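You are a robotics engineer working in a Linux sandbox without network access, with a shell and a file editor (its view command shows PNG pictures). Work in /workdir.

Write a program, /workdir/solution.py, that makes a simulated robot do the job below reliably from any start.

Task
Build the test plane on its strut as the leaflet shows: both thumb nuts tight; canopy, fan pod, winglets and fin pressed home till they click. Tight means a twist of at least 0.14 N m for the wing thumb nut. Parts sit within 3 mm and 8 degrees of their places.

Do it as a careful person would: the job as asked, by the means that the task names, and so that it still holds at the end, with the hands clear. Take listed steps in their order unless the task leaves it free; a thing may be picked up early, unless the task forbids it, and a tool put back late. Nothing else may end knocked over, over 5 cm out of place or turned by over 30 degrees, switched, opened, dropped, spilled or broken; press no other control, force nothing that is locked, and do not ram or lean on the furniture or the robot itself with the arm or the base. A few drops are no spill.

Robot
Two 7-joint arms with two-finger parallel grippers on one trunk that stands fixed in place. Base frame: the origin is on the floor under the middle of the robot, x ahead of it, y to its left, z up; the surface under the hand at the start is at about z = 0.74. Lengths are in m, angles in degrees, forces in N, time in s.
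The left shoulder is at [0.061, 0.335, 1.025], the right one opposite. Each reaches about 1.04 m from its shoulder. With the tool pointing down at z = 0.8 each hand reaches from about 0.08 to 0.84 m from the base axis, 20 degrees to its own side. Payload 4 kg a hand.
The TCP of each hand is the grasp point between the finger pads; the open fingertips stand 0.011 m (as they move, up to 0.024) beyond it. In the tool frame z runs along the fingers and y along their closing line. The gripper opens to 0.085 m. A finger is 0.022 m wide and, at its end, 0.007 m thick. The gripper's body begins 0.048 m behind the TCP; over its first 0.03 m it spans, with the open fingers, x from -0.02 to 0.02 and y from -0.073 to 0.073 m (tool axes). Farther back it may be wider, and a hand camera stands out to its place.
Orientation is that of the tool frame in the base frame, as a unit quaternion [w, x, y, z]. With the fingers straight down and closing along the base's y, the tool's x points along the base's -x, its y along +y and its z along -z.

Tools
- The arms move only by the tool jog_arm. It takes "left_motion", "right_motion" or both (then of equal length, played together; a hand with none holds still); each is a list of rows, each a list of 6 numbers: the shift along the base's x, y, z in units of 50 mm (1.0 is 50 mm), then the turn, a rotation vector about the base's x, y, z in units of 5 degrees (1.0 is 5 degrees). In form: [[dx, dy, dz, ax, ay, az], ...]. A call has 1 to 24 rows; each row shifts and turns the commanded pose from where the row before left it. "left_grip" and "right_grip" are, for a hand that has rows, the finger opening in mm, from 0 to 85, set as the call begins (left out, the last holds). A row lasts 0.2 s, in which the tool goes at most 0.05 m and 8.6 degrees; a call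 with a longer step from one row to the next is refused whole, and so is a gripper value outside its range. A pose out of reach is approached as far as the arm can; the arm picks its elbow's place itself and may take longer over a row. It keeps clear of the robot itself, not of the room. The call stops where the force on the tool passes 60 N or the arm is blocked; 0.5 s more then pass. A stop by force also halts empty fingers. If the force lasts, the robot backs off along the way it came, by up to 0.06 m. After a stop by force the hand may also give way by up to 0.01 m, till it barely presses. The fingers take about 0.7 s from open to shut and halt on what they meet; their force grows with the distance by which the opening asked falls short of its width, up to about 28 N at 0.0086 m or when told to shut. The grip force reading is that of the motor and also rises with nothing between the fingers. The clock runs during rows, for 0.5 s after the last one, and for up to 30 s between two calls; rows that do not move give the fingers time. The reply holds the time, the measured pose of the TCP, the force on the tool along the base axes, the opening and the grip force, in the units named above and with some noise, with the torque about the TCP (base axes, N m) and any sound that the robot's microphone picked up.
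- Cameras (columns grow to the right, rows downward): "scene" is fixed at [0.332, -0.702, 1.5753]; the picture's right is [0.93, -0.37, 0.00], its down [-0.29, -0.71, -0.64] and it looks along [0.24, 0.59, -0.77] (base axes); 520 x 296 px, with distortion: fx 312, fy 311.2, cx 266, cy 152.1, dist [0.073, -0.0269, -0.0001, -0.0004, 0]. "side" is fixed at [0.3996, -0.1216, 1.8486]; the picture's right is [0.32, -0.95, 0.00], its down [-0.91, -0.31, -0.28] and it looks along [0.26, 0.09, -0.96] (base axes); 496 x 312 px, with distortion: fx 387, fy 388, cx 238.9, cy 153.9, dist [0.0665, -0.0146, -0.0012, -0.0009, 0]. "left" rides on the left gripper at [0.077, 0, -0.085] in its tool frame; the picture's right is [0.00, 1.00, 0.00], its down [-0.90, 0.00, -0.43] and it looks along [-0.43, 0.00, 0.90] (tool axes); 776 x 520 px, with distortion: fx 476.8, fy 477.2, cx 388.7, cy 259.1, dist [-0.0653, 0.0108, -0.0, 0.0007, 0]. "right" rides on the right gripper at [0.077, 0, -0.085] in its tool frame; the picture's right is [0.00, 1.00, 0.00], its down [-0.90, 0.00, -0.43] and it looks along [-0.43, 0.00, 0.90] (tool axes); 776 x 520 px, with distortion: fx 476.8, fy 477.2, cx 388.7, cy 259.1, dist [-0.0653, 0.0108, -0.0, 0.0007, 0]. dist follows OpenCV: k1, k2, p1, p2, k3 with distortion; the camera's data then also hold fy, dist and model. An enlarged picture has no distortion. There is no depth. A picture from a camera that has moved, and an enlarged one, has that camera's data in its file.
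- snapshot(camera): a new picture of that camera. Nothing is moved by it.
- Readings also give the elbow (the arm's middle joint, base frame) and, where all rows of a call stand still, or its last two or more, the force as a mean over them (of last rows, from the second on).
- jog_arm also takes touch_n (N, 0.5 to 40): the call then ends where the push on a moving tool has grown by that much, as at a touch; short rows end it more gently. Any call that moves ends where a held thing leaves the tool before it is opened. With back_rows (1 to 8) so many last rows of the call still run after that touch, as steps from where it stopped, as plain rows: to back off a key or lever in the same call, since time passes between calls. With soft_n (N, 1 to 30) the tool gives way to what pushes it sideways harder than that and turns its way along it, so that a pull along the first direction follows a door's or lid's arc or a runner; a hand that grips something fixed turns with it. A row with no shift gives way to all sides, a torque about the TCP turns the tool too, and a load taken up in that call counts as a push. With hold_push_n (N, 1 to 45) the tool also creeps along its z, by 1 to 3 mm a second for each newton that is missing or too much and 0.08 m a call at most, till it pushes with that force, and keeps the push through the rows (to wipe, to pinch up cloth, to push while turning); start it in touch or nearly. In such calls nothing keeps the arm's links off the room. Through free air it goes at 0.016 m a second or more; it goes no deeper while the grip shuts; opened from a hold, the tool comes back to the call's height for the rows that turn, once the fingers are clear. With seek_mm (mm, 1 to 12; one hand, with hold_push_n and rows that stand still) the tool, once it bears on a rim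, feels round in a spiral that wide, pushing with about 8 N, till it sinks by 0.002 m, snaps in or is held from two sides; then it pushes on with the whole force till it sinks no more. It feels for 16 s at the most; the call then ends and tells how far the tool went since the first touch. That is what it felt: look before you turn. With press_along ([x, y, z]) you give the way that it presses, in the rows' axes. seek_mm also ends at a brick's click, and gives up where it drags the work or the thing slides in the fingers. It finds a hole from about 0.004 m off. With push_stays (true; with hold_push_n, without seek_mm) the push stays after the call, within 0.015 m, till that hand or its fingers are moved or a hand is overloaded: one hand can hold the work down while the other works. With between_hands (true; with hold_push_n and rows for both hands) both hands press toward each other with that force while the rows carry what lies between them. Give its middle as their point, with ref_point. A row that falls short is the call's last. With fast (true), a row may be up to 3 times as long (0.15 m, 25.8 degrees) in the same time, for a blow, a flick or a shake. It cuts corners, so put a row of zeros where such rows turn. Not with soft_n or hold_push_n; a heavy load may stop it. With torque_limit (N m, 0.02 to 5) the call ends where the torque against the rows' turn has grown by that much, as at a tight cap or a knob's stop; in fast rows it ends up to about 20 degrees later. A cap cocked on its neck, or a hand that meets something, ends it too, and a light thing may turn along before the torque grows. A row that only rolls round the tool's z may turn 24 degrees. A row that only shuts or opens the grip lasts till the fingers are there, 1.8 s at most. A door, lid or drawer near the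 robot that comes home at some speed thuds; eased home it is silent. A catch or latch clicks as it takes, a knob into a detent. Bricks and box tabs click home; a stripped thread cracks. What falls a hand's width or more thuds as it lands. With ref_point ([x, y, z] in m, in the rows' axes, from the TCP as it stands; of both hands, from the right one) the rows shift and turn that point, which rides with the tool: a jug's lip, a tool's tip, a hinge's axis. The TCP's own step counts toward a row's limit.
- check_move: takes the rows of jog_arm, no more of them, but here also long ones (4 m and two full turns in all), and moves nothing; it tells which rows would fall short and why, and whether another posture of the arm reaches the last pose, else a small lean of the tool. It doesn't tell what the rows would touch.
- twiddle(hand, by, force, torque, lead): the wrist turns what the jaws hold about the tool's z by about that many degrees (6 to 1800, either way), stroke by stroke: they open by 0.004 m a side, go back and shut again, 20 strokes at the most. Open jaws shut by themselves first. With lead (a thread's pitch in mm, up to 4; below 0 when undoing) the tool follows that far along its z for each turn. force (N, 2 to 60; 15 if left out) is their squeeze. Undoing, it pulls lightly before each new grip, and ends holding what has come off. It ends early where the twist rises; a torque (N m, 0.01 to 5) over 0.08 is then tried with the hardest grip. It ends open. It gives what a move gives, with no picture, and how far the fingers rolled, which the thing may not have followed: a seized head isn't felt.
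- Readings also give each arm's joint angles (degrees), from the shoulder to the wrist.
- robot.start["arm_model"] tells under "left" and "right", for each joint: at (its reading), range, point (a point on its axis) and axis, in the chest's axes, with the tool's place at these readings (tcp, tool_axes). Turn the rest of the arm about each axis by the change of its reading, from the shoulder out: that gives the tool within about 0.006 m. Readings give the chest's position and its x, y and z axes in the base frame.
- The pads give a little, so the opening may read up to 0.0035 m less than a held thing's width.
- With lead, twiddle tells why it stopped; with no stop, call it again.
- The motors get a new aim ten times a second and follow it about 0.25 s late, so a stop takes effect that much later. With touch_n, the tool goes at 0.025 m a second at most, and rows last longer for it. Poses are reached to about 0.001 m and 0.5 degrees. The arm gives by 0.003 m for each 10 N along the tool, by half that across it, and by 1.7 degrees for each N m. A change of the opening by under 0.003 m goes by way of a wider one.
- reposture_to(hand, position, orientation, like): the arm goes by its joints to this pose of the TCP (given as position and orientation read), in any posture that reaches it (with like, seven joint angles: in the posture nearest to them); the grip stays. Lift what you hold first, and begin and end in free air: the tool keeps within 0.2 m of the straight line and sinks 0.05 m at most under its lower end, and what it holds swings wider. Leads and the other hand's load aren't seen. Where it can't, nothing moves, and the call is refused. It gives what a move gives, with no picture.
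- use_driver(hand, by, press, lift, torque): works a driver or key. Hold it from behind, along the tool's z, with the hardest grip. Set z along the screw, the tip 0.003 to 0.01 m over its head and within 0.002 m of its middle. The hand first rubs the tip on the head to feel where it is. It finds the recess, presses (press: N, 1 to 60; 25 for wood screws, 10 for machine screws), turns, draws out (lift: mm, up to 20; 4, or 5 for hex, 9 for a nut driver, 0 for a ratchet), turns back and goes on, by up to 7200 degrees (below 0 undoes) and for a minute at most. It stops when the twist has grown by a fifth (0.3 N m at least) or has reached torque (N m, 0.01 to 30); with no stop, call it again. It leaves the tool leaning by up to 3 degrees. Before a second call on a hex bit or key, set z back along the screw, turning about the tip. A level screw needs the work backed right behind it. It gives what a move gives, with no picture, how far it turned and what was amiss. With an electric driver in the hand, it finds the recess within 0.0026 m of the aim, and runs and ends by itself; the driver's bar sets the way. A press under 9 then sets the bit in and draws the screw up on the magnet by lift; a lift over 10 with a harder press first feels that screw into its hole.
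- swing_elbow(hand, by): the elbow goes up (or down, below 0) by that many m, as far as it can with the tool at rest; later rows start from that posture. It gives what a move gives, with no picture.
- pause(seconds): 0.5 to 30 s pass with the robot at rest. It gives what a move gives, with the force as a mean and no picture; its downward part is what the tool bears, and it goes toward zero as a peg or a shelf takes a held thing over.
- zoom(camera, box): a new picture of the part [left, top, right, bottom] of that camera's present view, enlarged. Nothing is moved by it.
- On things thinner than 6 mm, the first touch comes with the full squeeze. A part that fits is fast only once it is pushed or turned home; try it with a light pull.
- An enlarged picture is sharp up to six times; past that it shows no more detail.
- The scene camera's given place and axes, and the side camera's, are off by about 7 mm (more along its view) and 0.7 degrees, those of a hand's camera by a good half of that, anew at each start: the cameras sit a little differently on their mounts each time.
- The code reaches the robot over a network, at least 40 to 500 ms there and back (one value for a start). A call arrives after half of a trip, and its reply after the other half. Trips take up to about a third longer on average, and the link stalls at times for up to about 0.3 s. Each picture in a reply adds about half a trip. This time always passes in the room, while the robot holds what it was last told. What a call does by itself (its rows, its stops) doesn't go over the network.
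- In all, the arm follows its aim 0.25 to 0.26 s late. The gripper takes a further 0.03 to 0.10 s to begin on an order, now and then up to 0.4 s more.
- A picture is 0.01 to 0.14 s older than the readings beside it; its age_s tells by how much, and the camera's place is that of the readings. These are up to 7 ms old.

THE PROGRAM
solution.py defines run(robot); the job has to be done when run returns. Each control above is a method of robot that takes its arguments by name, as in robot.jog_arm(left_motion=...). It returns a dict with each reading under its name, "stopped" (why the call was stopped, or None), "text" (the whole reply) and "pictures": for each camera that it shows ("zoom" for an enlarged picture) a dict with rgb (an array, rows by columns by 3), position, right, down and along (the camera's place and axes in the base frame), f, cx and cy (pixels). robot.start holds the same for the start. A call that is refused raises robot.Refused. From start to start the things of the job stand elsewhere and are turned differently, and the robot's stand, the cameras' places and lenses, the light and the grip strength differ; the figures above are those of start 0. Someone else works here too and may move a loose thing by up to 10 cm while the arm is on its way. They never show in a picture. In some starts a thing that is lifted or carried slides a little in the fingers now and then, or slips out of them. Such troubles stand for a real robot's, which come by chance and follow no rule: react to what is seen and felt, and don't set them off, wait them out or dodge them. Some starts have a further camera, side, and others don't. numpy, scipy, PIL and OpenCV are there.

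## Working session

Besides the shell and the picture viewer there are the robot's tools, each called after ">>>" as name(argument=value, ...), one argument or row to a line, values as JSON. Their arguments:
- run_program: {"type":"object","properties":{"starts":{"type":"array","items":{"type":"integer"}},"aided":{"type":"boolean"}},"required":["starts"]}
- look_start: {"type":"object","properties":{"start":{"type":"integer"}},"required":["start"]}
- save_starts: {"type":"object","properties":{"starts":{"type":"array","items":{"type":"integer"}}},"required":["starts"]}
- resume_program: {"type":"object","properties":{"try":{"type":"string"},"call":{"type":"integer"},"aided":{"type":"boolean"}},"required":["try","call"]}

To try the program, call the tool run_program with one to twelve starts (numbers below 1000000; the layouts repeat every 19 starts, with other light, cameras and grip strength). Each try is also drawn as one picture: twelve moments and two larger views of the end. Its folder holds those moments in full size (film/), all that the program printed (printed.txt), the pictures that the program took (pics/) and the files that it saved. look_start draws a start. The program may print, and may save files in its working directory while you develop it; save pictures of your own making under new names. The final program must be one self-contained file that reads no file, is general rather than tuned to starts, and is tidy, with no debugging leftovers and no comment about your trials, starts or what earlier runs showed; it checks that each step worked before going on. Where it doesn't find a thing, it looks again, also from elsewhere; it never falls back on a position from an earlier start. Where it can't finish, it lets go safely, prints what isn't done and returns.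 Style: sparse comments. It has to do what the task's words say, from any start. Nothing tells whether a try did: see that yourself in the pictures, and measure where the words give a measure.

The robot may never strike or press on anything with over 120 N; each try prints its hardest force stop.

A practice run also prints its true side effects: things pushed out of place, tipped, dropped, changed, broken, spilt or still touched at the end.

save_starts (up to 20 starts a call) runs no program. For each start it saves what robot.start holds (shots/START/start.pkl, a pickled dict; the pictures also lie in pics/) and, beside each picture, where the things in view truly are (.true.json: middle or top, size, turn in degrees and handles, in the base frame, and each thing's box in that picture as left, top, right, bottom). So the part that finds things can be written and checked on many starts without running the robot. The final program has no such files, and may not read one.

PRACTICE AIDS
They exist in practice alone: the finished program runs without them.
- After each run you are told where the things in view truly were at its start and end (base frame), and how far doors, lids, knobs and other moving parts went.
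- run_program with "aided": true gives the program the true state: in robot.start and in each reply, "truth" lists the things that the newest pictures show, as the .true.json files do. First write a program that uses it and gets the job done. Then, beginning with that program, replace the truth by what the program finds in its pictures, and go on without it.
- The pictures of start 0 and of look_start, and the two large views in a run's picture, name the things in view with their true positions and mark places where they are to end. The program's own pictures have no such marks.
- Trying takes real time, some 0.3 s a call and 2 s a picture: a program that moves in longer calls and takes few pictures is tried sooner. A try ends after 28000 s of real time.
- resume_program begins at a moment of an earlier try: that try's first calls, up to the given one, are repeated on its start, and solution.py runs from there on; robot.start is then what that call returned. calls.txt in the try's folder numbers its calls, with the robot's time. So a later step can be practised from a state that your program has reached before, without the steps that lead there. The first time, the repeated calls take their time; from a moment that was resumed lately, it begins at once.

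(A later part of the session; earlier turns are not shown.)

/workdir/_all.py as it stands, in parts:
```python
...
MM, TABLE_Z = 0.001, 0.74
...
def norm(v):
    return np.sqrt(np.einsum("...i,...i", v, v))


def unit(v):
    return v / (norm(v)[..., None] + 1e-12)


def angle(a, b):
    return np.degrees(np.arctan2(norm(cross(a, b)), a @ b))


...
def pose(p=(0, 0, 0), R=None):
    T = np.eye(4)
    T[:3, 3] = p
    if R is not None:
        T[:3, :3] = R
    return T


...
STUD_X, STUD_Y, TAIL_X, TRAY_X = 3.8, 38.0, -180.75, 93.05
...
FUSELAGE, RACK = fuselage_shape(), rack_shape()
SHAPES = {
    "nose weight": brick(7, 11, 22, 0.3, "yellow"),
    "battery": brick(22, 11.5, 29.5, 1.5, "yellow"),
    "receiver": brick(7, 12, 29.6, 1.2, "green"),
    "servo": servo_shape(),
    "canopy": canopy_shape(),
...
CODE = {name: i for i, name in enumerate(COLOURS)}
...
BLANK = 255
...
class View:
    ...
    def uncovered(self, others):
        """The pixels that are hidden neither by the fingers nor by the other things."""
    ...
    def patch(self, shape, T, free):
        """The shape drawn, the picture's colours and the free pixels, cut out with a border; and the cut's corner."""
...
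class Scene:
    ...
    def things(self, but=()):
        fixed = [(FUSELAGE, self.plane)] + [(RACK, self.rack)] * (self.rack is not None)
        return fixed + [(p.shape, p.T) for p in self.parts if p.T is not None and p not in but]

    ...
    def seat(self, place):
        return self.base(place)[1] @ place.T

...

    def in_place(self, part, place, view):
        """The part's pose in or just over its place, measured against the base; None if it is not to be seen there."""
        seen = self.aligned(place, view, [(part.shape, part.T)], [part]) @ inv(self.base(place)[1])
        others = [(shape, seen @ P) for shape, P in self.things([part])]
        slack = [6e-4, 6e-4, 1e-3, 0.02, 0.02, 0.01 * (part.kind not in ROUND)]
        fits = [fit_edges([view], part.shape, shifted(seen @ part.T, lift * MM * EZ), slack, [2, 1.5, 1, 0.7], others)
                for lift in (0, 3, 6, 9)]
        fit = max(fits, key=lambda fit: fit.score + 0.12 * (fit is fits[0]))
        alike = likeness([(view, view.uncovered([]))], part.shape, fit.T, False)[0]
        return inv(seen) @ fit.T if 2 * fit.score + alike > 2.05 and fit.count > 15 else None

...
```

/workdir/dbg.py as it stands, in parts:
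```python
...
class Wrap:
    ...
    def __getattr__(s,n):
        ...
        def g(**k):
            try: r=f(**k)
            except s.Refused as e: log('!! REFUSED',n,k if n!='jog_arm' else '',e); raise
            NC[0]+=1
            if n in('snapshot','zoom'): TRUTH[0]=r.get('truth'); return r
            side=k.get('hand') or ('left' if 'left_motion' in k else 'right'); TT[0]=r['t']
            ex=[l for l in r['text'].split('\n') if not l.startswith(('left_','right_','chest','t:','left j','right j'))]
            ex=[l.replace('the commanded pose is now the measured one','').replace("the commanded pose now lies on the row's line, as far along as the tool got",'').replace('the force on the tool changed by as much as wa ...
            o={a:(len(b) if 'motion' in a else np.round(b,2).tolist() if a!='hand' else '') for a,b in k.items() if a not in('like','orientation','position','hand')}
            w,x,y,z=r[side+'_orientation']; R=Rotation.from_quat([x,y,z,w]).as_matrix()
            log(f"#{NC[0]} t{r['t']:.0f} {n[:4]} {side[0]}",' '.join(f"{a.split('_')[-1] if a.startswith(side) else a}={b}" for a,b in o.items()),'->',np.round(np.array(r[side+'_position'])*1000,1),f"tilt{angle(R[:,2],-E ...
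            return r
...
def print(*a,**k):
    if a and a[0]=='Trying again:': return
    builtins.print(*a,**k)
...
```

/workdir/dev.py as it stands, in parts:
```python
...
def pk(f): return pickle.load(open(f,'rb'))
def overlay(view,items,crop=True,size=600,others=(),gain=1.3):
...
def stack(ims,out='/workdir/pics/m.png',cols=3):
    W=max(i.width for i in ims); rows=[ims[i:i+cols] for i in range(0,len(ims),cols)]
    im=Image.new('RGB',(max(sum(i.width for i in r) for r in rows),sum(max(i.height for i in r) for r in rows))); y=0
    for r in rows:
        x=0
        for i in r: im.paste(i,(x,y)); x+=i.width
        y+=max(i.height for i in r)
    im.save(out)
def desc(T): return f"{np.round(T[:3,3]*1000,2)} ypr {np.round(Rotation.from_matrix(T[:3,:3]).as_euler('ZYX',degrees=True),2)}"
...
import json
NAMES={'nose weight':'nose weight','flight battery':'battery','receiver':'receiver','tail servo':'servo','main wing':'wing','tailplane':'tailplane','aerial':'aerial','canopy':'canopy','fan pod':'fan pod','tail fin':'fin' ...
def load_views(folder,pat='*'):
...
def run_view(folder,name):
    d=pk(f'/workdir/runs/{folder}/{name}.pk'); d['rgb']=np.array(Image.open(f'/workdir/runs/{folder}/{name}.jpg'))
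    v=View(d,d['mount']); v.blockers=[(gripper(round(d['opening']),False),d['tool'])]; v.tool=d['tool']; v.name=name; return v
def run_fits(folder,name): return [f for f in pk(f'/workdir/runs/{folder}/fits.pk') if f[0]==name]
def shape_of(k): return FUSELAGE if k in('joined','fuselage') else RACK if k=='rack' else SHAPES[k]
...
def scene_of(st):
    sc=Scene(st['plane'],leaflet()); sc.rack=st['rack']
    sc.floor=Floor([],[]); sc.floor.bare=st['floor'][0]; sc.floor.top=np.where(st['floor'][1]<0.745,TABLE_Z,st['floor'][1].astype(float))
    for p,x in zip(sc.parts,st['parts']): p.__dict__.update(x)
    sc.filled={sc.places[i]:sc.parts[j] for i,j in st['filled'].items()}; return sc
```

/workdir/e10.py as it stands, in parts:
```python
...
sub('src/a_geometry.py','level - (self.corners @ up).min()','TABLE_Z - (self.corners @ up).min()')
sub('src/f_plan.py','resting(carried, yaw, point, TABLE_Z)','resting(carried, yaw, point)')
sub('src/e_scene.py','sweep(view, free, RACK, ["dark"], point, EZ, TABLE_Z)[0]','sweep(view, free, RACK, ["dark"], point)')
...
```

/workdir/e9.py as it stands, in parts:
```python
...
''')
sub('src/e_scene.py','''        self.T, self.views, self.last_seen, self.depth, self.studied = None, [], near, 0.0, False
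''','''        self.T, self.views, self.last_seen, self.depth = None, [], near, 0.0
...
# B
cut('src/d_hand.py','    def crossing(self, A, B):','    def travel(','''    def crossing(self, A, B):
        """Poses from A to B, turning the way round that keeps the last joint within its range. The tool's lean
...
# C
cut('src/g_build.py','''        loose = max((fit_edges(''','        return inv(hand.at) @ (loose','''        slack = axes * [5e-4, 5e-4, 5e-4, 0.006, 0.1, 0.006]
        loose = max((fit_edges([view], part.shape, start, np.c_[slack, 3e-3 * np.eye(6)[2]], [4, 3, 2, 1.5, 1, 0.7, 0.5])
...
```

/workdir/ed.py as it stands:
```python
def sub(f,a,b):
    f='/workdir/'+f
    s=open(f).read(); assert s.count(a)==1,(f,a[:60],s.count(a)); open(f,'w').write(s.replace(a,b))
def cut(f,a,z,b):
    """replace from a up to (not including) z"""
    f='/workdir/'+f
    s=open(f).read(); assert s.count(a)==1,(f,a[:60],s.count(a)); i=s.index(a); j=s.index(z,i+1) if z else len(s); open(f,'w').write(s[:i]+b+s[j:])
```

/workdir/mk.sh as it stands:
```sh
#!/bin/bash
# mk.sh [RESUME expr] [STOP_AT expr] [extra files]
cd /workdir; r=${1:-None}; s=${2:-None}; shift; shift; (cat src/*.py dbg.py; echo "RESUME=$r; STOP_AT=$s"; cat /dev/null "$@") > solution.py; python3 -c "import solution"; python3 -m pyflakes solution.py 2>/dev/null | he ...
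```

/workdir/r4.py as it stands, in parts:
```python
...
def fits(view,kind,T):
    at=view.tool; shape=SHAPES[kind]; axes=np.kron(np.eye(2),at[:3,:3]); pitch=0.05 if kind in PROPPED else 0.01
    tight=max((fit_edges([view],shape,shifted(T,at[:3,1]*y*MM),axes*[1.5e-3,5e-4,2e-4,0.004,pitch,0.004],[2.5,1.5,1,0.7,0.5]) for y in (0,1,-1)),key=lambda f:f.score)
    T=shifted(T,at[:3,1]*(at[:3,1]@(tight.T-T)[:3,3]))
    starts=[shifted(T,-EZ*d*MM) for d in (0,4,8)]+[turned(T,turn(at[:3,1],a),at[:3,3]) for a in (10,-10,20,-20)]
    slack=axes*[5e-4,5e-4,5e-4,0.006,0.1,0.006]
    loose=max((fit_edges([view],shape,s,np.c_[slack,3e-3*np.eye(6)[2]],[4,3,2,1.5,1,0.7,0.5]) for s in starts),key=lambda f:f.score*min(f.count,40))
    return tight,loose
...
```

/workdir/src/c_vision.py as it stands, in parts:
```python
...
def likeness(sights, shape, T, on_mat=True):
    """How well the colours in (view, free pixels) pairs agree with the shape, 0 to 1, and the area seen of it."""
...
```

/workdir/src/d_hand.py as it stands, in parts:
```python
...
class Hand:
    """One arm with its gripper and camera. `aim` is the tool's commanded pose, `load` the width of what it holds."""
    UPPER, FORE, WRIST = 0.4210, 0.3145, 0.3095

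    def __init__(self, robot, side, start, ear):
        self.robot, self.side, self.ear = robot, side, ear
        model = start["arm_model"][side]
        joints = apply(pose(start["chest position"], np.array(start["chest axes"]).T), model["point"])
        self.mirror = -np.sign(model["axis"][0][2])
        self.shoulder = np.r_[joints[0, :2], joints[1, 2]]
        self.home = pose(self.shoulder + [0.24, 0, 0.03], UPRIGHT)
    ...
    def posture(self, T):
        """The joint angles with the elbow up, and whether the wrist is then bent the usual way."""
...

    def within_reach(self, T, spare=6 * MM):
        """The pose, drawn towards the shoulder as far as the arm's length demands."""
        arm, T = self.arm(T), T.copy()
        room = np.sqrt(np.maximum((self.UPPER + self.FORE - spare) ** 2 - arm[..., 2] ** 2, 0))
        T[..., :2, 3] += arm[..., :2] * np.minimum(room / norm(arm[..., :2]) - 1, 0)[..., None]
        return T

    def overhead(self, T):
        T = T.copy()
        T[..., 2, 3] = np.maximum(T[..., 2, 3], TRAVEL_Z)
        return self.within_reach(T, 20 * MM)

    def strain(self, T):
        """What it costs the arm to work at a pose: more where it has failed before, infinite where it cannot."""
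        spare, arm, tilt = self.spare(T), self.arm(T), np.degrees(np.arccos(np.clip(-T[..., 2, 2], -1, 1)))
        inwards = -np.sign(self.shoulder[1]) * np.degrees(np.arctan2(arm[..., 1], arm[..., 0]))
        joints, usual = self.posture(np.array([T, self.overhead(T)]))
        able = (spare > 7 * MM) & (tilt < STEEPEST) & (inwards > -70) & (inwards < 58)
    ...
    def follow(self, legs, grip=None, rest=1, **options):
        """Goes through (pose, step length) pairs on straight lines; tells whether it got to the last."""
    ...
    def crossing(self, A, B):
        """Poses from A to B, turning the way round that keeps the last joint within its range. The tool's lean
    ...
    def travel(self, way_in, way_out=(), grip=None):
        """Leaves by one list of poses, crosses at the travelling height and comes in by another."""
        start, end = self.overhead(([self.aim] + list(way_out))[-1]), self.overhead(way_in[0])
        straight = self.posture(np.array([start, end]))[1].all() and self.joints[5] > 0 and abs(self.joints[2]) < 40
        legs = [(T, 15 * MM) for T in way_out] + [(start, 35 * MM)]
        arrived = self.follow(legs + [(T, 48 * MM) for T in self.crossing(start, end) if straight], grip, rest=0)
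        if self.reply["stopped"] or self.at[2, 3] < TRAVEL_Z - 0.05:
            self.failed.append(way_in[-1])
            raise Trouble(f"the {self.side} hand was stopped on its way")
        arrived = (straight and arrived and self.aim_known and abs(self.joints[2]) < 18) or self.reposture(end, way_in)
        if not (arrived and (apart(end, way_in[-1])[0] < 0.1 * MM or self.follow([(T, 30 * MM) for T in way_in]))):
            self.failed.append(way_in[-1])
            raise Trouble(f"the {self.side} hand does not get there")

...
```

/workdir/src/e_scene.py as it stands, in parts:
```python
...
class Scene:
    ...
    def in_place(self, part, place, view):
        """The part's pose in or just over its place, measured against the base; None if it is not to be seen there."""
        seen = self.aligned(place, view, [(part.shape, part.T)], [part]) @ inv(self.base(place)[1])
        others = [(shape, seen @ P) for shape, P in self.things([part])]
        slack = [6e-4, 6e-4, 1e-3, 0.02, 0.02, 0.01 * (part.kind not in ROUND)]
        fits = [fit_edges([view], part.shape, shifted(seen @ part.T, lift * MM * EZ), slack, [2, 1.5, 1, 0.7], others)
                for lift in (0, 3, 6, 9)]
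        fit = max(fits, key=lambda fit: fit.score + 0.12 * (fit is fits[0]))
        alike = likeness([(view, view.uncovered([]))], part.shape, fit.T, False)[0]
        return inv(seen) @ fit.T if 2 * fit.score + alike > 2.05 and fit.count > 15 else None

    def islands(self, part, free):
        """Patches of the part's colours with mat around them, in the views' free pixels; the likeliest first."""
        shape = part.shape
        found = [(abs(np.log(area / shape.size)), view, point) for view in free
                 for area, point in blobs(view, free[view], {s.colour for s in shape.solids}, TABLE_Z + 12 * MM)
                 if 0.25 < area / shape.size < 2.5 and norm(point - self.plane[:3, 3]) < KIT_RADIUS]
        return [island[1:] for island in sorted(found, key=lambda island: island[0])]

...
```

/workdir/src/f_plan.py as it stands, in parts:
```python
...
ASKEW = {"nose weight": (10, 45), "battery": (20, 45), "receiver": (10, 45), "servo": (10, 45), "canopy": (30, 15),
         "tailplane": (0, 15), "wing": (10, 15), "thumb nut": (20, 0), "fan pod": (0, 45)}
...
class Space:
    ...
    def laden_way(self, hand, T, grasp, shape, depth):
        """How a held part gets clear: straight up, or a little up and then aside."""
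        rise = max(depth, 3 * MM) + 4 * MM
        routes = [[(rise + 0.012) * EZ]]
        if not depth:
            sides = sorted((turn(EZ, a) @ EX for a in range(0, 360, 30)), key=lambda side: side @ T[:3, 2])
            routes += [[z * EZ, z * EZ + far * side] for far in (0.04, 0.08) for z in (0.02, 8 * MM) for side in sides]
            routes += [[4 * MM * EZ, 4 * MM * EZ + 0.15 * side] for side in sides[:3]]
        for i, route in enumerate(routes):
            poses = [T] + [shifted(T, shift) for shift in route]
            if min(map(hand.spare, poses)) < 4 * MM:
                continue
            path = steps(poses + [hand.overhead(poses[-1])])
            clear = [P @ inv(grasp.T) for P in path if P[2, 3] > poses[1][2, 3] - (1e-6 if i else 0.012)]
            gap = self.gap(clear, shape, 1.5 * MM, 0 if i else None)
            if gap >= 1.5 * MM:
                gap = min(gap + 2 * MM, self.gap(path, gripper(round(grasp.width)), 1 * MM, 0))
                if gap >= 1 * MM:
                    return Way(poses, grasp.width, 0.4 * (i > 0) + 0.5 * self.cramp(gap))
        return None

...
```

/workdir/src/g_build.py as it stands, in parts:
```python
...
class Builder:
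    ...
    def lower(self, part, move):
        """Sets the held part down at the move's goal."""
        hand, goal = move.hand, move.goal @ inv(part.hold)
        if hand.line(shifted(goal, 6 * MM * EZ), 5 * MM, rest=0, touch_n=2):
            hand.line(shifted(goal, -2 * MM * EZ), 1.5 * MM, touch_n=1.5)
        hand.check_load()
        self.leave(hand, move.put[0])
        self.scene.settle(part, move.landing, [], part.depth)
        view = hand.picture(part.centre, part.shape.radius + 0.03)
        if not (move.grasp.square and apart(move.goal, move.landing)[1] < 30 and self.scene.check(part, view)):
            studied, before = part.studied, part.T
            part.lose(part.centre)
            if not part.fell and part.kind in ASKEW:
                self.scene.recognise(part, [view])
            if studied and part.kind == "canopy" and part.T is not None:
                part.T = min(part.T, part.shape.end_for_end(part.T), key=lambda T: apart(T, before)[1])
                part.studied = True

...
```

```bash
cd /workdir && sed -n '70,140p' dev.py; cat > t14.py <<'E'
from dev import *
import collections
out=collections.defaultdict(list)
for d in sorted(glob.glob('runs/04[0-57]_*')):
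    try: fits=pk(d+'/fits.pk')
    except Exception: continue
    seen=set()
    for name,kind,T0,T1,who in fits:
        if kind in('battery','nose weight') and who in('in_place','<listcomp>') and (name,kind) not in seen:
            seen.add((name,kind)); v=run_view(d[5:],name)
            def share(shape,T):
                drawn,colours,free,_,_=v.patch(shape,T,v.uncovered([])); inner=(drawn!=BLANK)&free
                return (round(float((colours[inner]==CODE['yellow']).mean()),2),round(float((colours[inner]==CODE['wood']).mean()),2)) if inner.any() else None
            out[kind].append((share(SHAPES[kind],T0),d[5:],name))
            if kind=='nose weight':
                T=pose(T0[:3,3]+[0,-(127.35-TRAY_X)*MM,-6.7*MM],T0[:3,:3]); s=share(SHAPES['battery'],T)
                if s: out['empty'].append((s,d[5:],name))
for k,v in out.items():
    v.sort(); print(k,len(v)); print(v[:8]); print(v[-5:])
E
python3 t14.py
```

```text
        step=np.linalg.solve(A.T@(A*w[:,None])+np.eye(len(step)),A.T@(w*r))
    return {**P,**{k:round(float(P[k]+prior*step[i]),2) for i,k in enumerate(keys)}}
def fingers(pic):
    R=Rotation.from_quat(np.roll(pic['quat'],-1)).as_matrix()
    return [(FING,pose(pic['tcp'],R))]
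FING=Shape([box(15,(39,60),(-60,14)),box(15,(-60,-39),(-60,14))])
import json
NAMES={'nose weight':'nose weight','flight battery':'battery','receiver':'receiver','tail servo':'servo','main wing':'wing','tailplane':'tailplane','aerial':'aerial','canopy':'canopy','fan pod':'fan pod','tail fin':'fin','wing thumb nut':'thumb nut','winglet':'winglet'}
def load_views(folder,pat='*'):
    mounts={'left':np.eye(4),'right':np.eye(4)}; V={}
    for f in sorted(glob.glob(f'{folder}/{pat}.pkl')):
        n=f.split('/')[-1][:-4]
        if not n.startswith(('left','right')): continue
        d=pk(f); v=View(d,mounts[n.split('_')[0]]); v.tool=d['tool']; v.blockers=[(gripper(round(d['opening']),False),d['tool'])]; V[n]=v
    return V
def true_things(s):
    best=[]
    for f in glob.glob(f'/workdir/shots/{s%19}/pics/*.true.json'):
        t=json.load(open(f))['things']
        if len(t)>len(best): best=t
    out=[]
    for t in best:
        if t['name'] in NAMES:
            n=NAMES[t['name']]; R=turn(EZ,t['yaw']+180); out.append((n,pose(np.array(t['centre'])-R@SHAPES[n].middle,R),t['tilt']))
    fin=[t for t in best if 'fin' in t['name']][0]['centre']
    return out,pose([fin[0]+0.04,fin[1]+0.278,0.82],turn(EZ,90))
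def run_view(folder,name):
    d=pk(f'/workdir/runs/{folder}/{name}.pk'); d['rgb']=np.array(Image.open(f'/workdir/runs/{folder}/{name}.jpg'))
    v=View(d,d['mount']); v.blockers=[(gripper(round(d['opening']),False),d['tool'])]; v.tool=d['tool']; v.name=name; return v
def run_fits(folder,name): return [f for f in pk(f'/workdir/runs/{folder}/fits.pk') if f[0]==name]
def shape_of(k): return FUSELAGE if k in('joined','fuselage') else RACK if k=='rack' else SHAPES[k]
def survey_of(folder):
    st=pk(sorted(glob.glob(f'/workdir/runs/{folder}/state*.pk'))[0]); first=int(sorted(glob.glob(f'/workdir/runs/{folder}/state*.pk'))[0][-6:-3]); V=[]
    for f in sorted(glob.glob(f'/workdir/runs/{folder}/v*.pk')):
        n=f.split('/')[-1][:-3]
        if int(n[1:])<=first:
            v=run_view(folder,n); m,o,_=st['hands'][pk(f)['side']=='right']; v.mount=m; v.stated=shifted(v.stated,-o); V.append(v)
    return st,V
def scene_of(st):
    sc=Scene(st['plane'],leaflet()); sc.rack=st['rack']
    sc.floor=Floor([],[]); sc.floor.bare=st['floor'][0]; sc.floor.top=np.where(st['floor'][1]<0.745,TABLE_Z,st['floor'][1].astype(float))
    for p,x in zip(sc.parts,st['parts']): p.__dict__.update(x)
    sc.filled={sc.places[i]:sc.parts[j] for i,j in st['filled'].items()}; return sc
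nose weight 57
[((0.28, 0.32), '043_start99', 'v059'), ((0.38, 0.33), '041_start80', 'v060'), ((0.39, 0.31), '045_start118', 'v193'), ((0.43, 0.28), '047_start118', 'v070'), ((0.5, 0.28), '043_start104', 'v097'), ((0.53, 0.46), '047_start131', 'v091'), ((0.7, 0.3), '045_start123', 'v073'), ((0.72, 0.28), '041_start87', 'v060')]
[((0.94, 0.05), '044_start111', 'v056'), ((0.94, 0.05), '047_start132', 'v059'), ((0.94, 0.06), '044_start113', 'v056'), ((0.95, 0.05), '042_start96', 'v056'), ((0.96, 0.04), '043_start103', 'v056')]
empty 57
[((0.0, 0.79), '042_start95', 'v060'), ((0.0, 0.82), '045_start122', 'v063'), ((0.0, 0.97), '045_start121', 'v080'), ((0.0, 1.0), '042_start92', 'v057'), ((0.0, 1.0), '042_start96', 'v056'), ((0.0, 1.0), '043_start100', 'v078'), ((0.0, 1.0), '043_start107', 'v058'), ((0.0, 1.0), '045_start116', 'v060')]
[((0.18, 0.82), '041_start85', 'v074'), ((0.19, 0.81), '044_start110', 'v056'), ((0.19, 0.81), '047_start129', 'v058'), ((0.2, 0.8), '044_start109', 'v054'), ((0.22, 0.78), '042_start90', 'v055')]
battery 59
[((0.0, 0.69), '047_start129', 'v072'), ((0.0, 0.83), '043_start105', 'v078'), ((0.01, 0.9), '044_start102', 'v073'), ((0.01, 0.97), '044_start102', 'v068'), ((0.02, 0.96), '047_start129', 'v078'), ((0.85, 0.15), '044_start110', 'v073'), ((0.85, 0.15), '047_start130', 'v069'), ((0.92, 0.08), '041_start86', 'v077')]
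[((0.99, 0.01), '047_start127', 'v073'), ((1.0, 0.0), '041_start85', 'v092'), ((1.0, 0.0), '043_start104', 'v116'), ((1.0, 0.0), '043_start107', 'v075'), ((1.0, 0.0), '047_start126', 'v075')]
```

```bash
cd /workdir && sed -n '/def uncovered/,/^def /p' src/c_vision.py | head -60; python3 - <<'E'
from ed import *
f='src/e_scene.py'
sub(f,'''        alike = likeness([(view, view.uncovered([]))], part.shape, fit.T, False)[0]
        return inv(seen) @ fit.T if 2 * fit.score + alike > 2.05 and fit.count > 15 else None
''','''        alike = likeness([(view, view.uncovered([]))], part.shape, fit.T, False)[0]
        if part.shape.colour == "yellow":
            # An empty wooden pocket has the outline of its brick and nearly its colour.
            free = view.uncovered([thing for thing in others if thing[0] is not FUSELAGE])
            drawn, colours, free = view.patch(part.shape, fit.T, free)[:3]
            inner = colours[(drawn != BLANK) & free]
            if np.sum(inner == CODE["yellow"]) <= 0.15 * len(inner):
                return None
        return inv(seen) @ fit.T if 2 * fit.score + alike > 2.05 and fit.count > 15 else None
''')
f='src/d_hand.py'
cut(f,'    def within_reach(self, T, spare=6 * MM):','    def overhead(self, T):','''    def within_reach(self, T, spare=6 * MM):
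        """The pose, drawn towards the shoulder as far as the arm's length demands, or away so that it can rise."""
        arm, T = self.arm(T), T.copy()
        near = np.sqrt(np.maximum(self.FOLDED ** 2 - np.maximum(arm[..., 2], 0) ** 2, 0))
        far = np.sqrt(np.maximum((self.UPPER + self.FORE - spare) ** 2 - arm[..., 2] ** 2, 0))
        radius = norm(arm[..., :2])
        T[..., :2, 3] += arm[..., :2] * (np.clip(radius, near, far) / radius - 1)[..., None]
        return T

    def elbow_out(self, T, swung):
        """How far to the side of the shoulder the elbow is when it has swung outwards by so many degrees."""
        arm = self.arm(T)
        along = (self.UPPER ** 2 - self.FORE ** 2 + arm @ arm) / (2 * norm(arm))
        return (np.sign(self.shoulder[1]) * unit(arm)[1] * along
                + np.sqrt(self.UPPER ** 2 - along ** 2) * np.sin(np.radians(min(swung, 90))))

''')
sub(f,'    UPPER, FORE, WRIST = 0.4210, 0.3145, 0.3095','    UPPER, FORE, WRIST, FOLDED = 0.4210, 0.3145, 0.3095, 0.255')
sub(f,'''        legs = [(T, 15 * MM) for T in way_out] + [(start, 35 * MM)]
        arrived = self.follow(legs + [(T, 48 * MM) for T in self.crossing(start, end) if straight], grip, rest=0)
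''','''        route = self.crossing(start, end) if straight else []
        # Turning the tool drives the elbow outwards, where a wall may be; a halt on the way sets it upright again.
        for T in route[2:-1]:
            swung = 0.4 * (self.posture(T)[0][6] - self.posture(start)[0][6]) - self.joints[2]
            if swung > 25 and self.elbow_out(T, swung) > 0.15:
                self.travel([T], way_out, grip)
                return self.travel(way_in)
        legs = [(T, 15 * MM) for T in way_out] + [(start, 35 * MM)] + [(T, 48 * MM) for T in route]
        arrived = self.follow(legs, grip, rest=0)
''')
sub('src/f_plan.py','''            if min(map(hand.spare, poses)) < 4 * MM:
''','''            if not np.allclose(poses, hand.within_reach(np.array(poses), 4 * MM)):
''')
sub('src/g_build.py','''            if not part.fell and part.kind in ASKEW:
''','''            if not part.fell and part.kind in ASKEW and angle(before[:3, 2], EZ) < 30:
''')
E
sed -n '/    def travel/,/    def carry/p' src/d_hand.py; cat allplan.sh; cp allplan.txt allplan_old.txt; bash allplan.sh > /dev/null 2>&1; diff <(sed 's/[0-9.]*s$//' allplan_old.txt) <(sed 's/[0-9.]*s$//' allplan.txt) | cut -c1-200 | head -30
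```

```text
    def uncovered(self, others):
        """The pixels that are hidden neither by the fingers nor by the other things."""
        canvas = np.full(self.size[::-1], BLANK, np.uint8)
        for shape, T in self.blockers:
            self.paint(shape, T, canvas)
        canvas = cv2.erode(canvas, np.ones((7, 7)))
        for shape, T in others:
            if apply(inv(self.T), T[:3, 3])[2] > 0:
                self.paint(shape, T, canvas)
        return cv2.erode(canvas, np.ones((5, 5))) == BLANK

    def patch(self, shape, T, free):
        """The shape drawn, the picture's colours and the free pixels, cut out with a border; and the cut's corner."""
        pixels = self.project(apply(T, shape.corners))
        border = int(6 * MM * self.f[0] / norm(T[:3, 3] - self.T[:3, 3])) + 1
        x0, y0 = low = np.clip(pixels.min(0) - border, 0, self.size).astype(int)
        x1, y1 = np.clip(pixels.max(0) + border + 1, 0, self.size).astype(int)
        drawn = np.full((y1 - y0, x1 - x0), BLANK, np.uint8)
        if drawn.size:
            self.paint(shape, T, drawn, low)
        return drawn, self.colours[y0:y1, x0:x1], free[y0:y1, x0:x1], low, border


def shades(colours):
    def travel(self, way_in, way_out=(), grip=None):
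        """Leaves by one list of poses, crosses at the travelling height and comes in by another."""
        start, end = self.overhead(([self.aim] + list(way_out))[-1]), self.overhead(way_in[0])
        straight = self.posture(np.array([start, end]))[1].all() and self.joints[5] > 0 and abs(self.joints[2]) < 40
        route = self.crossing(start, end) if straight else []
        # Turning the tool drives the elbow outwards, where a wall may be; a halt on the way sets it upright again.
        for T in route[2:-1]:
            swung = 0.4 * (self.posture(T)[0][6] - self.posture(start)[0][6]) - self.joints[2]
            if swung > 25 and self.elbow_out(T, swung) > 0.15:
                self.travel([T], way_out, grip)
                return self.travel(way_in)
        legs = [(T, 15 * MM) for T in way_out] + [(start, 35 * MM)] + [(T, 48 * MM) for T in route]
        arrived = self.follow(legs, grip, rest=0)
        if self.reply["stopped"] or self.at[2, 3] < TRAVEL_Z - 0.05:
            self.failed.append(way_in[-1])
            raise Trouble(f"the {self.side} hand was stopped on its way")
        arrived = (straight and arrived and self.aim_known and abs(self.joints[2]) < 18) or self.reposture(end, way_in)
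        if not (arrived and (apart(end, way_in[-1])[0] < 0.1 * MM or self.follow([(T, 30 * MM) for T in way_in]))):
            self.failed.append(way_in[-1])
            raise Trouble(f"the {self.side} hand does not get there")

    def carry(self, way_in, way_out=()):
python3 -c "import dev"
timeout 560 python3 sim_plan.py 0,1,2,3,4,5,6,7,8 > /tmp/a.txt 2>&1 &
timeout 560 python3 sim_plan.py 9,10,11,12,13,14,15,16,17,18 > /tmp/b.txt 2>&1; wait; cat /tmp/a.txt /tmp/b.txt
```

```bash
cd /workdir && python3 - <<'E'
from ed import *
f='src/d_hand.py'
sub(f,'''            swung = 0.4 * (self.posture(T)[0][6] - self.posture(start)[0][6]) - self.joints[2]
            if swung > 25 and self.elbow_out(T, swung) > 0.15:
''','''            (first, joints), usual = self.posture(np.array([start, T]))
            swung = 0.4 * (joints - first)[6] - self.joints[2]
            if usual.all() and swung > 25 and self.elbow_out(T, swung) > 0.15:
''')
sub('dbg.py',"np.round(r[side+'_joint angles'])[[2,6]],*ex)","np.round(r[side+'_joint angles'])[[2,6]],f\"E{abs(r[side+'_elbow'][1])*1000:.0f}\",*ex)")
E
cat /tmp/a.txt /tmp/b.txt | cut -c1-220 | head -60; cat > t15.py <<'E'
from dev import *
import collections
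res=collections.Counter()
for d in sorted(glob.glob('runs/04[1-57]_*')):
    try: fits=pk(d+'/fits.pk')
    except Exception: continue
    seen=set()
    for name,kind,T0,T1,who in fits:
        if kind in('battery','nose weight') and who in('in_place','<listcomp>') and (name,kind) not in seen:
            seen.add((name,kind)); v=run_view(d[5:],name)
            st=[s for s in sorted(glob.glob(d+'/state*.pk')) if int(s[-6:-3])<int(name[1:])][-1]
            sc=scene_of(pk(st)); part=[p for p in sc.parts if p.kind==kind][0]; place=[p for p in sc.places if p.kind==kind][0]
            part.T=sc.seat(place); r=sc.in_place(part,place,v); res[kind,r is not None]+=1
            if r is None: print(d,name,kind)
print(res)
E
python3 t15.py
```

```text
0 8s servo r>relay w12 30/30 c1.2 | fan pod r>relay w50 0/0 c1.3 skew | tailplane r w40 15/15 c1.6 | winglet r w22 27/27 c1.8
1 8s receiver r>relay w23 0/0 c1.5 skew | tailplane l w40 20/20 c1.7 | fan pod r>relay w30 0/0 c0.0 | thumb nut r>relay w20 15/15 c0.5 | winglet r w22 27/27 c1.8
2 14s canopy l>relay w38 14/14 c1.9 skew | tailplane DRAG | tailplane DRAG | tailplane DRAG | tailplane DRAG | tailplane DRAG | tailplane DRAG | thumb nut l>relay w20 20/20 c2.1 skew
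3 6s thumb nut l>relay w20 0/0 c0.0 | winglet r w4 35/35 c1.6
4 7s receiver r w24 35/35 c1.9 | servo r>relay w32 10/10 c1.5 | tailplane l>relay w40 0/0 c0.6 | thumb nut r>relay w20 0/0 c0.0 | fan pod r>relay w30 0/0 c0.1
5 5s nose weight r>relay w22 10/10 c1.0* | battery r>relay w44 10/10 c0.8 | receiver r>relay w14 5/5 c0.6 | winglet r w22 30/30 c2.0
6 3s tailplane l>relay w40 0/0 c0.6 | winglet r w22 27/27 c1.8
7 12s servo r>relay w12 40/40 c1.9* | tailplane l>relay w40 15/15 c0.5 | thumb nut r>relay w20 0/0 c0.0 | winglet r w22 25/25 c1.8
8 3s nose weight r>relay w24 30/30 c2.3 skew | TAILPLANE FAIL | winglet l w4 30/30 c1.7
9 4s nose weight r>relay w22 0/0 c0.2
10 12s winglet l w4 30/30 c1.7
11 5s fan pod r>relay w30 10/10 c0.3 | winglet l w4 30/30 c1.7
12 3s battery r w23 30/30 c1.5 | winglet r w22 30/30 c2.0
13 7s thumb nut r>relay w20 0/0 c0.0
14 6s battery r>relay w44 15/15 c2.2* | receiver r>relay w14 0/0 c0.4 | winglet r w4 35/35 c1.6
15 5s servo r>relay w32 15/15 c1.7 | thumb nut r>relay w20 0/0 c0.4 | winglet r w22 27/27 c1.8 | fan pod r>relay w41 15/15 c0.8
16 11s servo r>relay w11 14/14 c4.3 skew | fan pod r>relay w35 10/10 c1.3 skew | winglet r w22 27/27 c1.8
17 2s winglet r w22 27/27 c1.8
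18 6s thumb nut l>relay w20 0/0 c0.0 | winglet l w4 30/30 c1.7
runs/043_start105 v059 nose weight
runs/043_start105 v078 battery
runs/044_start102 v068 battery
runs/044_start102 v073 battery
runs/044_start102 v141 battery
runs/044_start105 v058 nose weight
runs/047_start129 v072 battery
runs/047_start129 v078 battery
Counter({('nose weight', True): 55, ('battery', True): 53, ('battery', False): 6, ('nose weight', False): 2})
```

```bash
cd /workdir && grep -A7 "picture v059" runs/043_start105/log.txt | cut -c1-150; grep -A7 "picture v058" runs/044_start105/log.txt | cut -c1-150; grep -A7 "picture v141" runs/044_start102/log.txt | cut -c1-150; python3 - <<'E'
from dev import *
ims=[]
for d,name,kind in (('043_start105','v059','nose weight'),('044_start105','v058','nose weight'),('044_start102','v141','battery'),('043_start99','v059','nose weight')):
    v=run_view(d,name); f=[x for x in run_fits(d,name) if x[1]==kind][0]
    st=[s for s in sorted(glob.glob('runs/'+d+'/state*.pk')) if int(s[-6:-3])<int(name[1:])][-1]
    sc=scene_of(pk(st)); part=[p for p in sc.parts if p.kind==kind][0]; others=sc.things([part])
    free=v.uncovered([t for t in others if t[0] is not FUSELAGE]); drawn,colours,free=v.patch(part.shape,f[3],free)[:3]; inner=colours[(drawn!=BLANK)&free]
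    print(d,len(inner),(drawn!=BLANK).sum(),np.mean(inner==CODE['yellow']))
    ims.append(overlay(v,[(part.shape,f[3])],False,500))
stack(ims,cols=2)
E
```

```text
#59 picture v059 zoom
   fit aligned joined score 0.81 n184 moved [-1.  -0.1  0. ] [ 0. -0.  0.]
   fit in_place nose weight score 0.95 n55 moved [-0.1  0.1  0.2] [-0.  -0.1  0.1]
   fit in_place nose weight score 0.95 n55 moved [ 0.2  0.2 -0.3] [-0.1 -0.   0.1]
   fit in_place nose weight score 0.78 n55 moved [ 0.4 -0.  -0.1] [0.  0.3 0. ]
   fit in_place nose weight score 0.63 n55 moved [ 0.3  0.  -0.1] [-0.   0.3  0. ]
   alike 0.94 449
== SITS nose weight [-0.1  0.1  0.2] [ 0.1 -0.1 -0. ] ([0.625, 0.167, 0.824], -90.0, 0)
#58 picture v058 zoom
   fit aligned joined score 0.82 n184 moved [-0.6 -0.3  0. ] [ 0. -0.  0.]
   fit in_place nose weight score 0.94 n55 moved [-0.   0.2  0.1] [-0.2 -0.1  0. ]
   fit in_place nose weight score 0.95 n55 moved [ 0.3  0.3 -0.4] [-0.2  0.1  0. ]
   fit in_place nose weight score 0.73 n55 moved [ 0.5  0.2 -0.3] [-0.2  0.4  0. ]
   fit in_place nose weight score 0.73 n55 moved [-0.1  0.1  0.3] [-0.1  0.  -0. ]
   alike 0.93 455
== SITS nose weight [-0.   0.2  0.1] [ 0.  -0.1 -0.2] ([0.625, 0.167, 0.824], -90.0, 0)
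#141 picture v141 zoom
   fit aligned joined score 0.83 n250 moved [-0.2 -0.   0. ] [ 0. -0. -0.]
   fit in_place battery score 0.93 n104 moved [-0.  -0.2  0.7] [ 0.2 -0.9 -0. ]
   fit in_place battery score 0.94 n106 moved [-0.7 -0.2 -0.9] [ 0.3 -0.6 -0.1]
   fit in_place battery score 0.78 n110 moved [ 0.  -0.1  0.3] [-0.1 -0.1  0.1]
   fit in_place battery score 0.78 n114 moved [ 0.1 -0.2 -0.3] [-0.2  0.   0.1]
   alike 0.96 1467
== SITS battery [-0.  -0.2  0.7] [-0.  -0.9  0.2] ([0.675, -0.017, 0.821], 90.0, 0)
043_start105 0 7293 nan
044_start105 0 7406 nan
044_start102 0 23524 nan
043_start99 9061 9061 0.276459551925836
numpy/_core/fromnumeric.py:3860: RuntimeWarning: Mean of empty slice.
  return _methods._mean(a, axis=axis, dtype=dtype,
numpy/_core/_methods.py:144: RuntimeWarning: invalid value encountered in scalar divide
  ret = ret.dtype.type(ret / rcount)
```

View /workdir/pics/m.png

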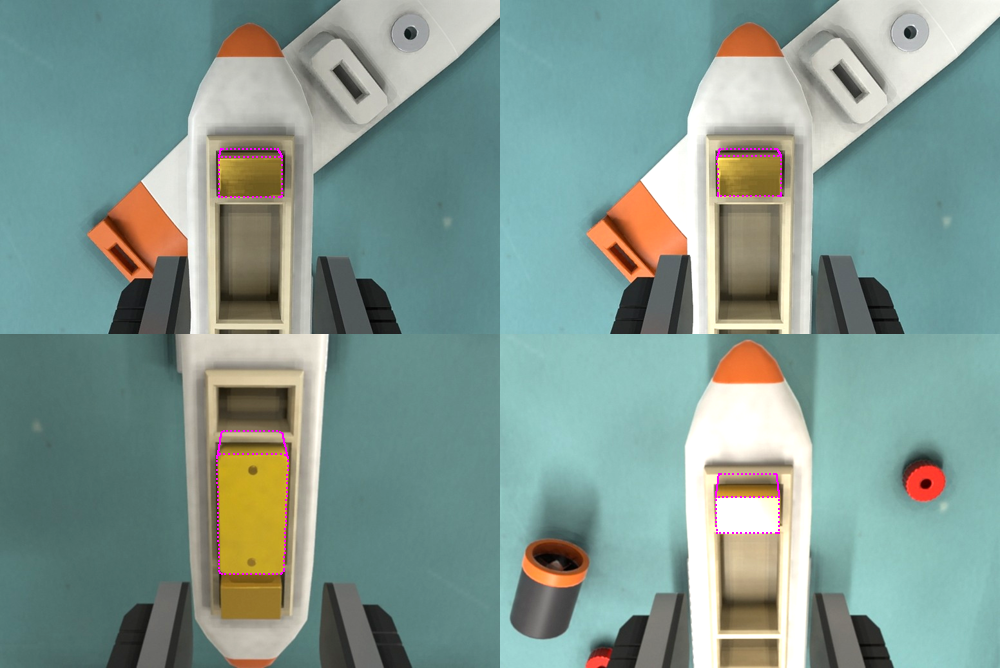

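```bash
cd /workdir && python3 - <<'E'
from ed import *
f='src/e_scene.py'
sub(f,"view.uncovered([thing for thing in others if thing[0] is not FUSELAGE])","view.uncovered([(p.shape, p.T) for p in self.parts if p.mounted])")
sub(f,'''np.sum(inner == CODE["yellow"]) <= 0.15 * len(inner)''','''np.sum(inner == CODE["yellow"]) <= 0.3 * np.sum(inner == CODE["wood"])''')
E
python3 t15.py; python3 unused.py | head -3; awk 'length>120{print FILENAME": "FNR}' src/*.py; ./mk.sh None None
```

```text
runs/043_start105 v078 battery
runs/044_start102 v068 battery
runs/044_start102 v073 battery
runs/044_start102 v141 battery
runs/047_start129 v072 battery
runs/047_start129 v078 battery
Counter({('nose weight', True): 57, ('battery', True): 53, ('battery', False): 6})
unused def run
Counter({110: 125, 120: 5})
['# ---------------------------------------------------------------- geometry', '# ------------------------------------------------- the kit, in mm, x forward', '# Only these marks tell the top of a brick from its bottom.', '# ---------------------------------------------------------------- the hand', '# ------------------------------------------------------------------ vision', '# Log ratios red/green and green/blue against the mat, with their spreads.', '# Glare makes yellow look as pale as wood.', '# ------------------------------------------------------------------ motion', "# Near a joint's limit the arm would swing its elbow out, heedless of the room.", '# Turning the tool drives the elbow outwards, where a wall may be; a halt on the way sets it upright again.', '# ------------------------------------------------------------------- scene', "# A wide thing may rise as steeply as the leaflet does; past the mat's ends there may be a wall.", '# An empty wooden pocket has the outline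 of its brick and nearly its colour.', '# ---------------------------------------------------------------- planning', "# The closing direction (degrees from the part's x) and its roll, the width, the middle of the grip, and a cost.", '# By how many degrees the closing line may be rolled and turned off a pinch when a part is only shifted.', '# What may point up as a fallen part is set down on its way to standing upright, and once it has come to rest.', '# Shifting a fallen part as it lies is the last resort, but comes first off the plane or after a miss.', '# ---------------------------------------------------------------- the job', '# Looking', '# Handling', '# Held by its edges, a plate settles along their wedge and turns in its own plane.', '# A part whose attitude is in doubt is first put where it can be seen better.']
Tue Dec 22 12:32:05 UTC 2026
```

```bash
cd /workdir && python3 - <<'E'
from dev import *
d,name,kind='044_start102','v141','battery'
v=run_view(d,name); f=[x for x in run_fits(d,name) if x[1]==kind][0]
st=[s for s in sorted(glob.glob('runs/'+d+'/state*.pk')) if int(s[-6:-3])<int(name[1:])][-1]
sc=scene_of(pk(st)); part=[p for p in sc.parts if p.kind==kind][0]
print(st,[(p.kind,desc(p.T)) for p in sc.parts if p.mounted], desc(f[3]))
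free=v.uncovered([(p.shape,p.T) for p in sc.parts if p.mounted]); print(free.mean(), v.uncovered([]).mean()); drawn,colours,free=v.patch(part.shape,f[3],free)[:3]; inner=colours[(drawn!=BLANK)&free]
print(len(inner),np.bincount(inner))
place=sc.places[1]; part.T=sc.seat(place); print(desc(part.T), sc.in_place(part,place,v))
print([(p.kind,p.T is not None and np.round(p.centre,3)) for p in sc.parts])
E
```

```text
runs/044_start102/state1104.pk [('wing', '[ 675.78 -105.19  820.19] ypr [ 9.004e+01 -2.700e-01  1.000e-02]'), ('tailplane', '[ 674.54 -290.39  820.3 ] ypr [9.031e+01 2.000e-02 2.000e-01]'), ('canopy', '[675.23 -16.5  819.86] ypr [90.09  0.   -0.  ]'), ('battery', '[675.41 -16.52 806.83] ypr [90.04 -0.86  0.18]'), ('servo', '[ 675.66 -165.73  804.77] ypr [ 9.002e+01  2.400e-01 -6.000e-02]'), ('servo', '[ 675.24 -201.9   804.82] ypr [ 9.007e+01 -0.000e+00 -5.000e-02]'), ('receiver', '[674.95 -50.87 806.45] ypr [ 9.02e+01 -1.70e-01  6.00e-02]'), ('nose weight', '[675.47  17.69 813.29] ypr [90.09 -0.11  0.15]'), ('thumb nut', '[ 636.92 -105.87  829.39] ypr [ 9.009e+01  1.000e-02 -1.500e-01]'), ('thumb nut', '[ 713.07 -105.8   829.18] ypr [ 9.009e+01 -5.000e-02 -2.300e-01]'), ('winglet', '[ 816.98 -109.22  824.56] ypr [ 9.004e+01 -2.700e-01  1.000e-02]'), ('winglet', '[ 534.59 -109.41  824.59] ypr [ 9.004e+01 -2.700e-01  1.000e-02]')] [675.46 -16.74 806.84] ypr [90.03 -0.86  0.18]
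0.6902449198498302 0.8793029815465904
0 []
[675.23 -16.5  806.16] ypr [90.09  0.   -0.  ] None
[('wing', array([ 0.676, -0.109,  0.831])), ('tailplane', array([ 0.675, -0.29 ,  0.823])), ('canopy', array([ 0.675, -0.017,  0.831])), ('battery', array([ 0.675, -0.017,  0.821])), ('fan pod', array([ 0.677, -0.107,  0.855])), ('servo', array([ 0.676, -0.166,  0.82 ])), ('servo', array([ 0.675, -0.202,  0.82 ])), ('receiver', array([ 0.675, -0.051,  0.821])), ('nose weight', array([0.675, 0.018, 0.824])), ('thumb nut', array([ 0.637, -0.106,  0.835])), ('thumb nut', array([ 0.713, -0.106,  0.835])), ('fin', array([ 0.635, -0.387,  0.78 ])), ('winglet', array([ 0.817, -0.112,  0.844])), ('winglet', array([ 0.535, -0.112,  0.844])), ('aerial', array([ 0.765, -0.385,  0.777]))]
```

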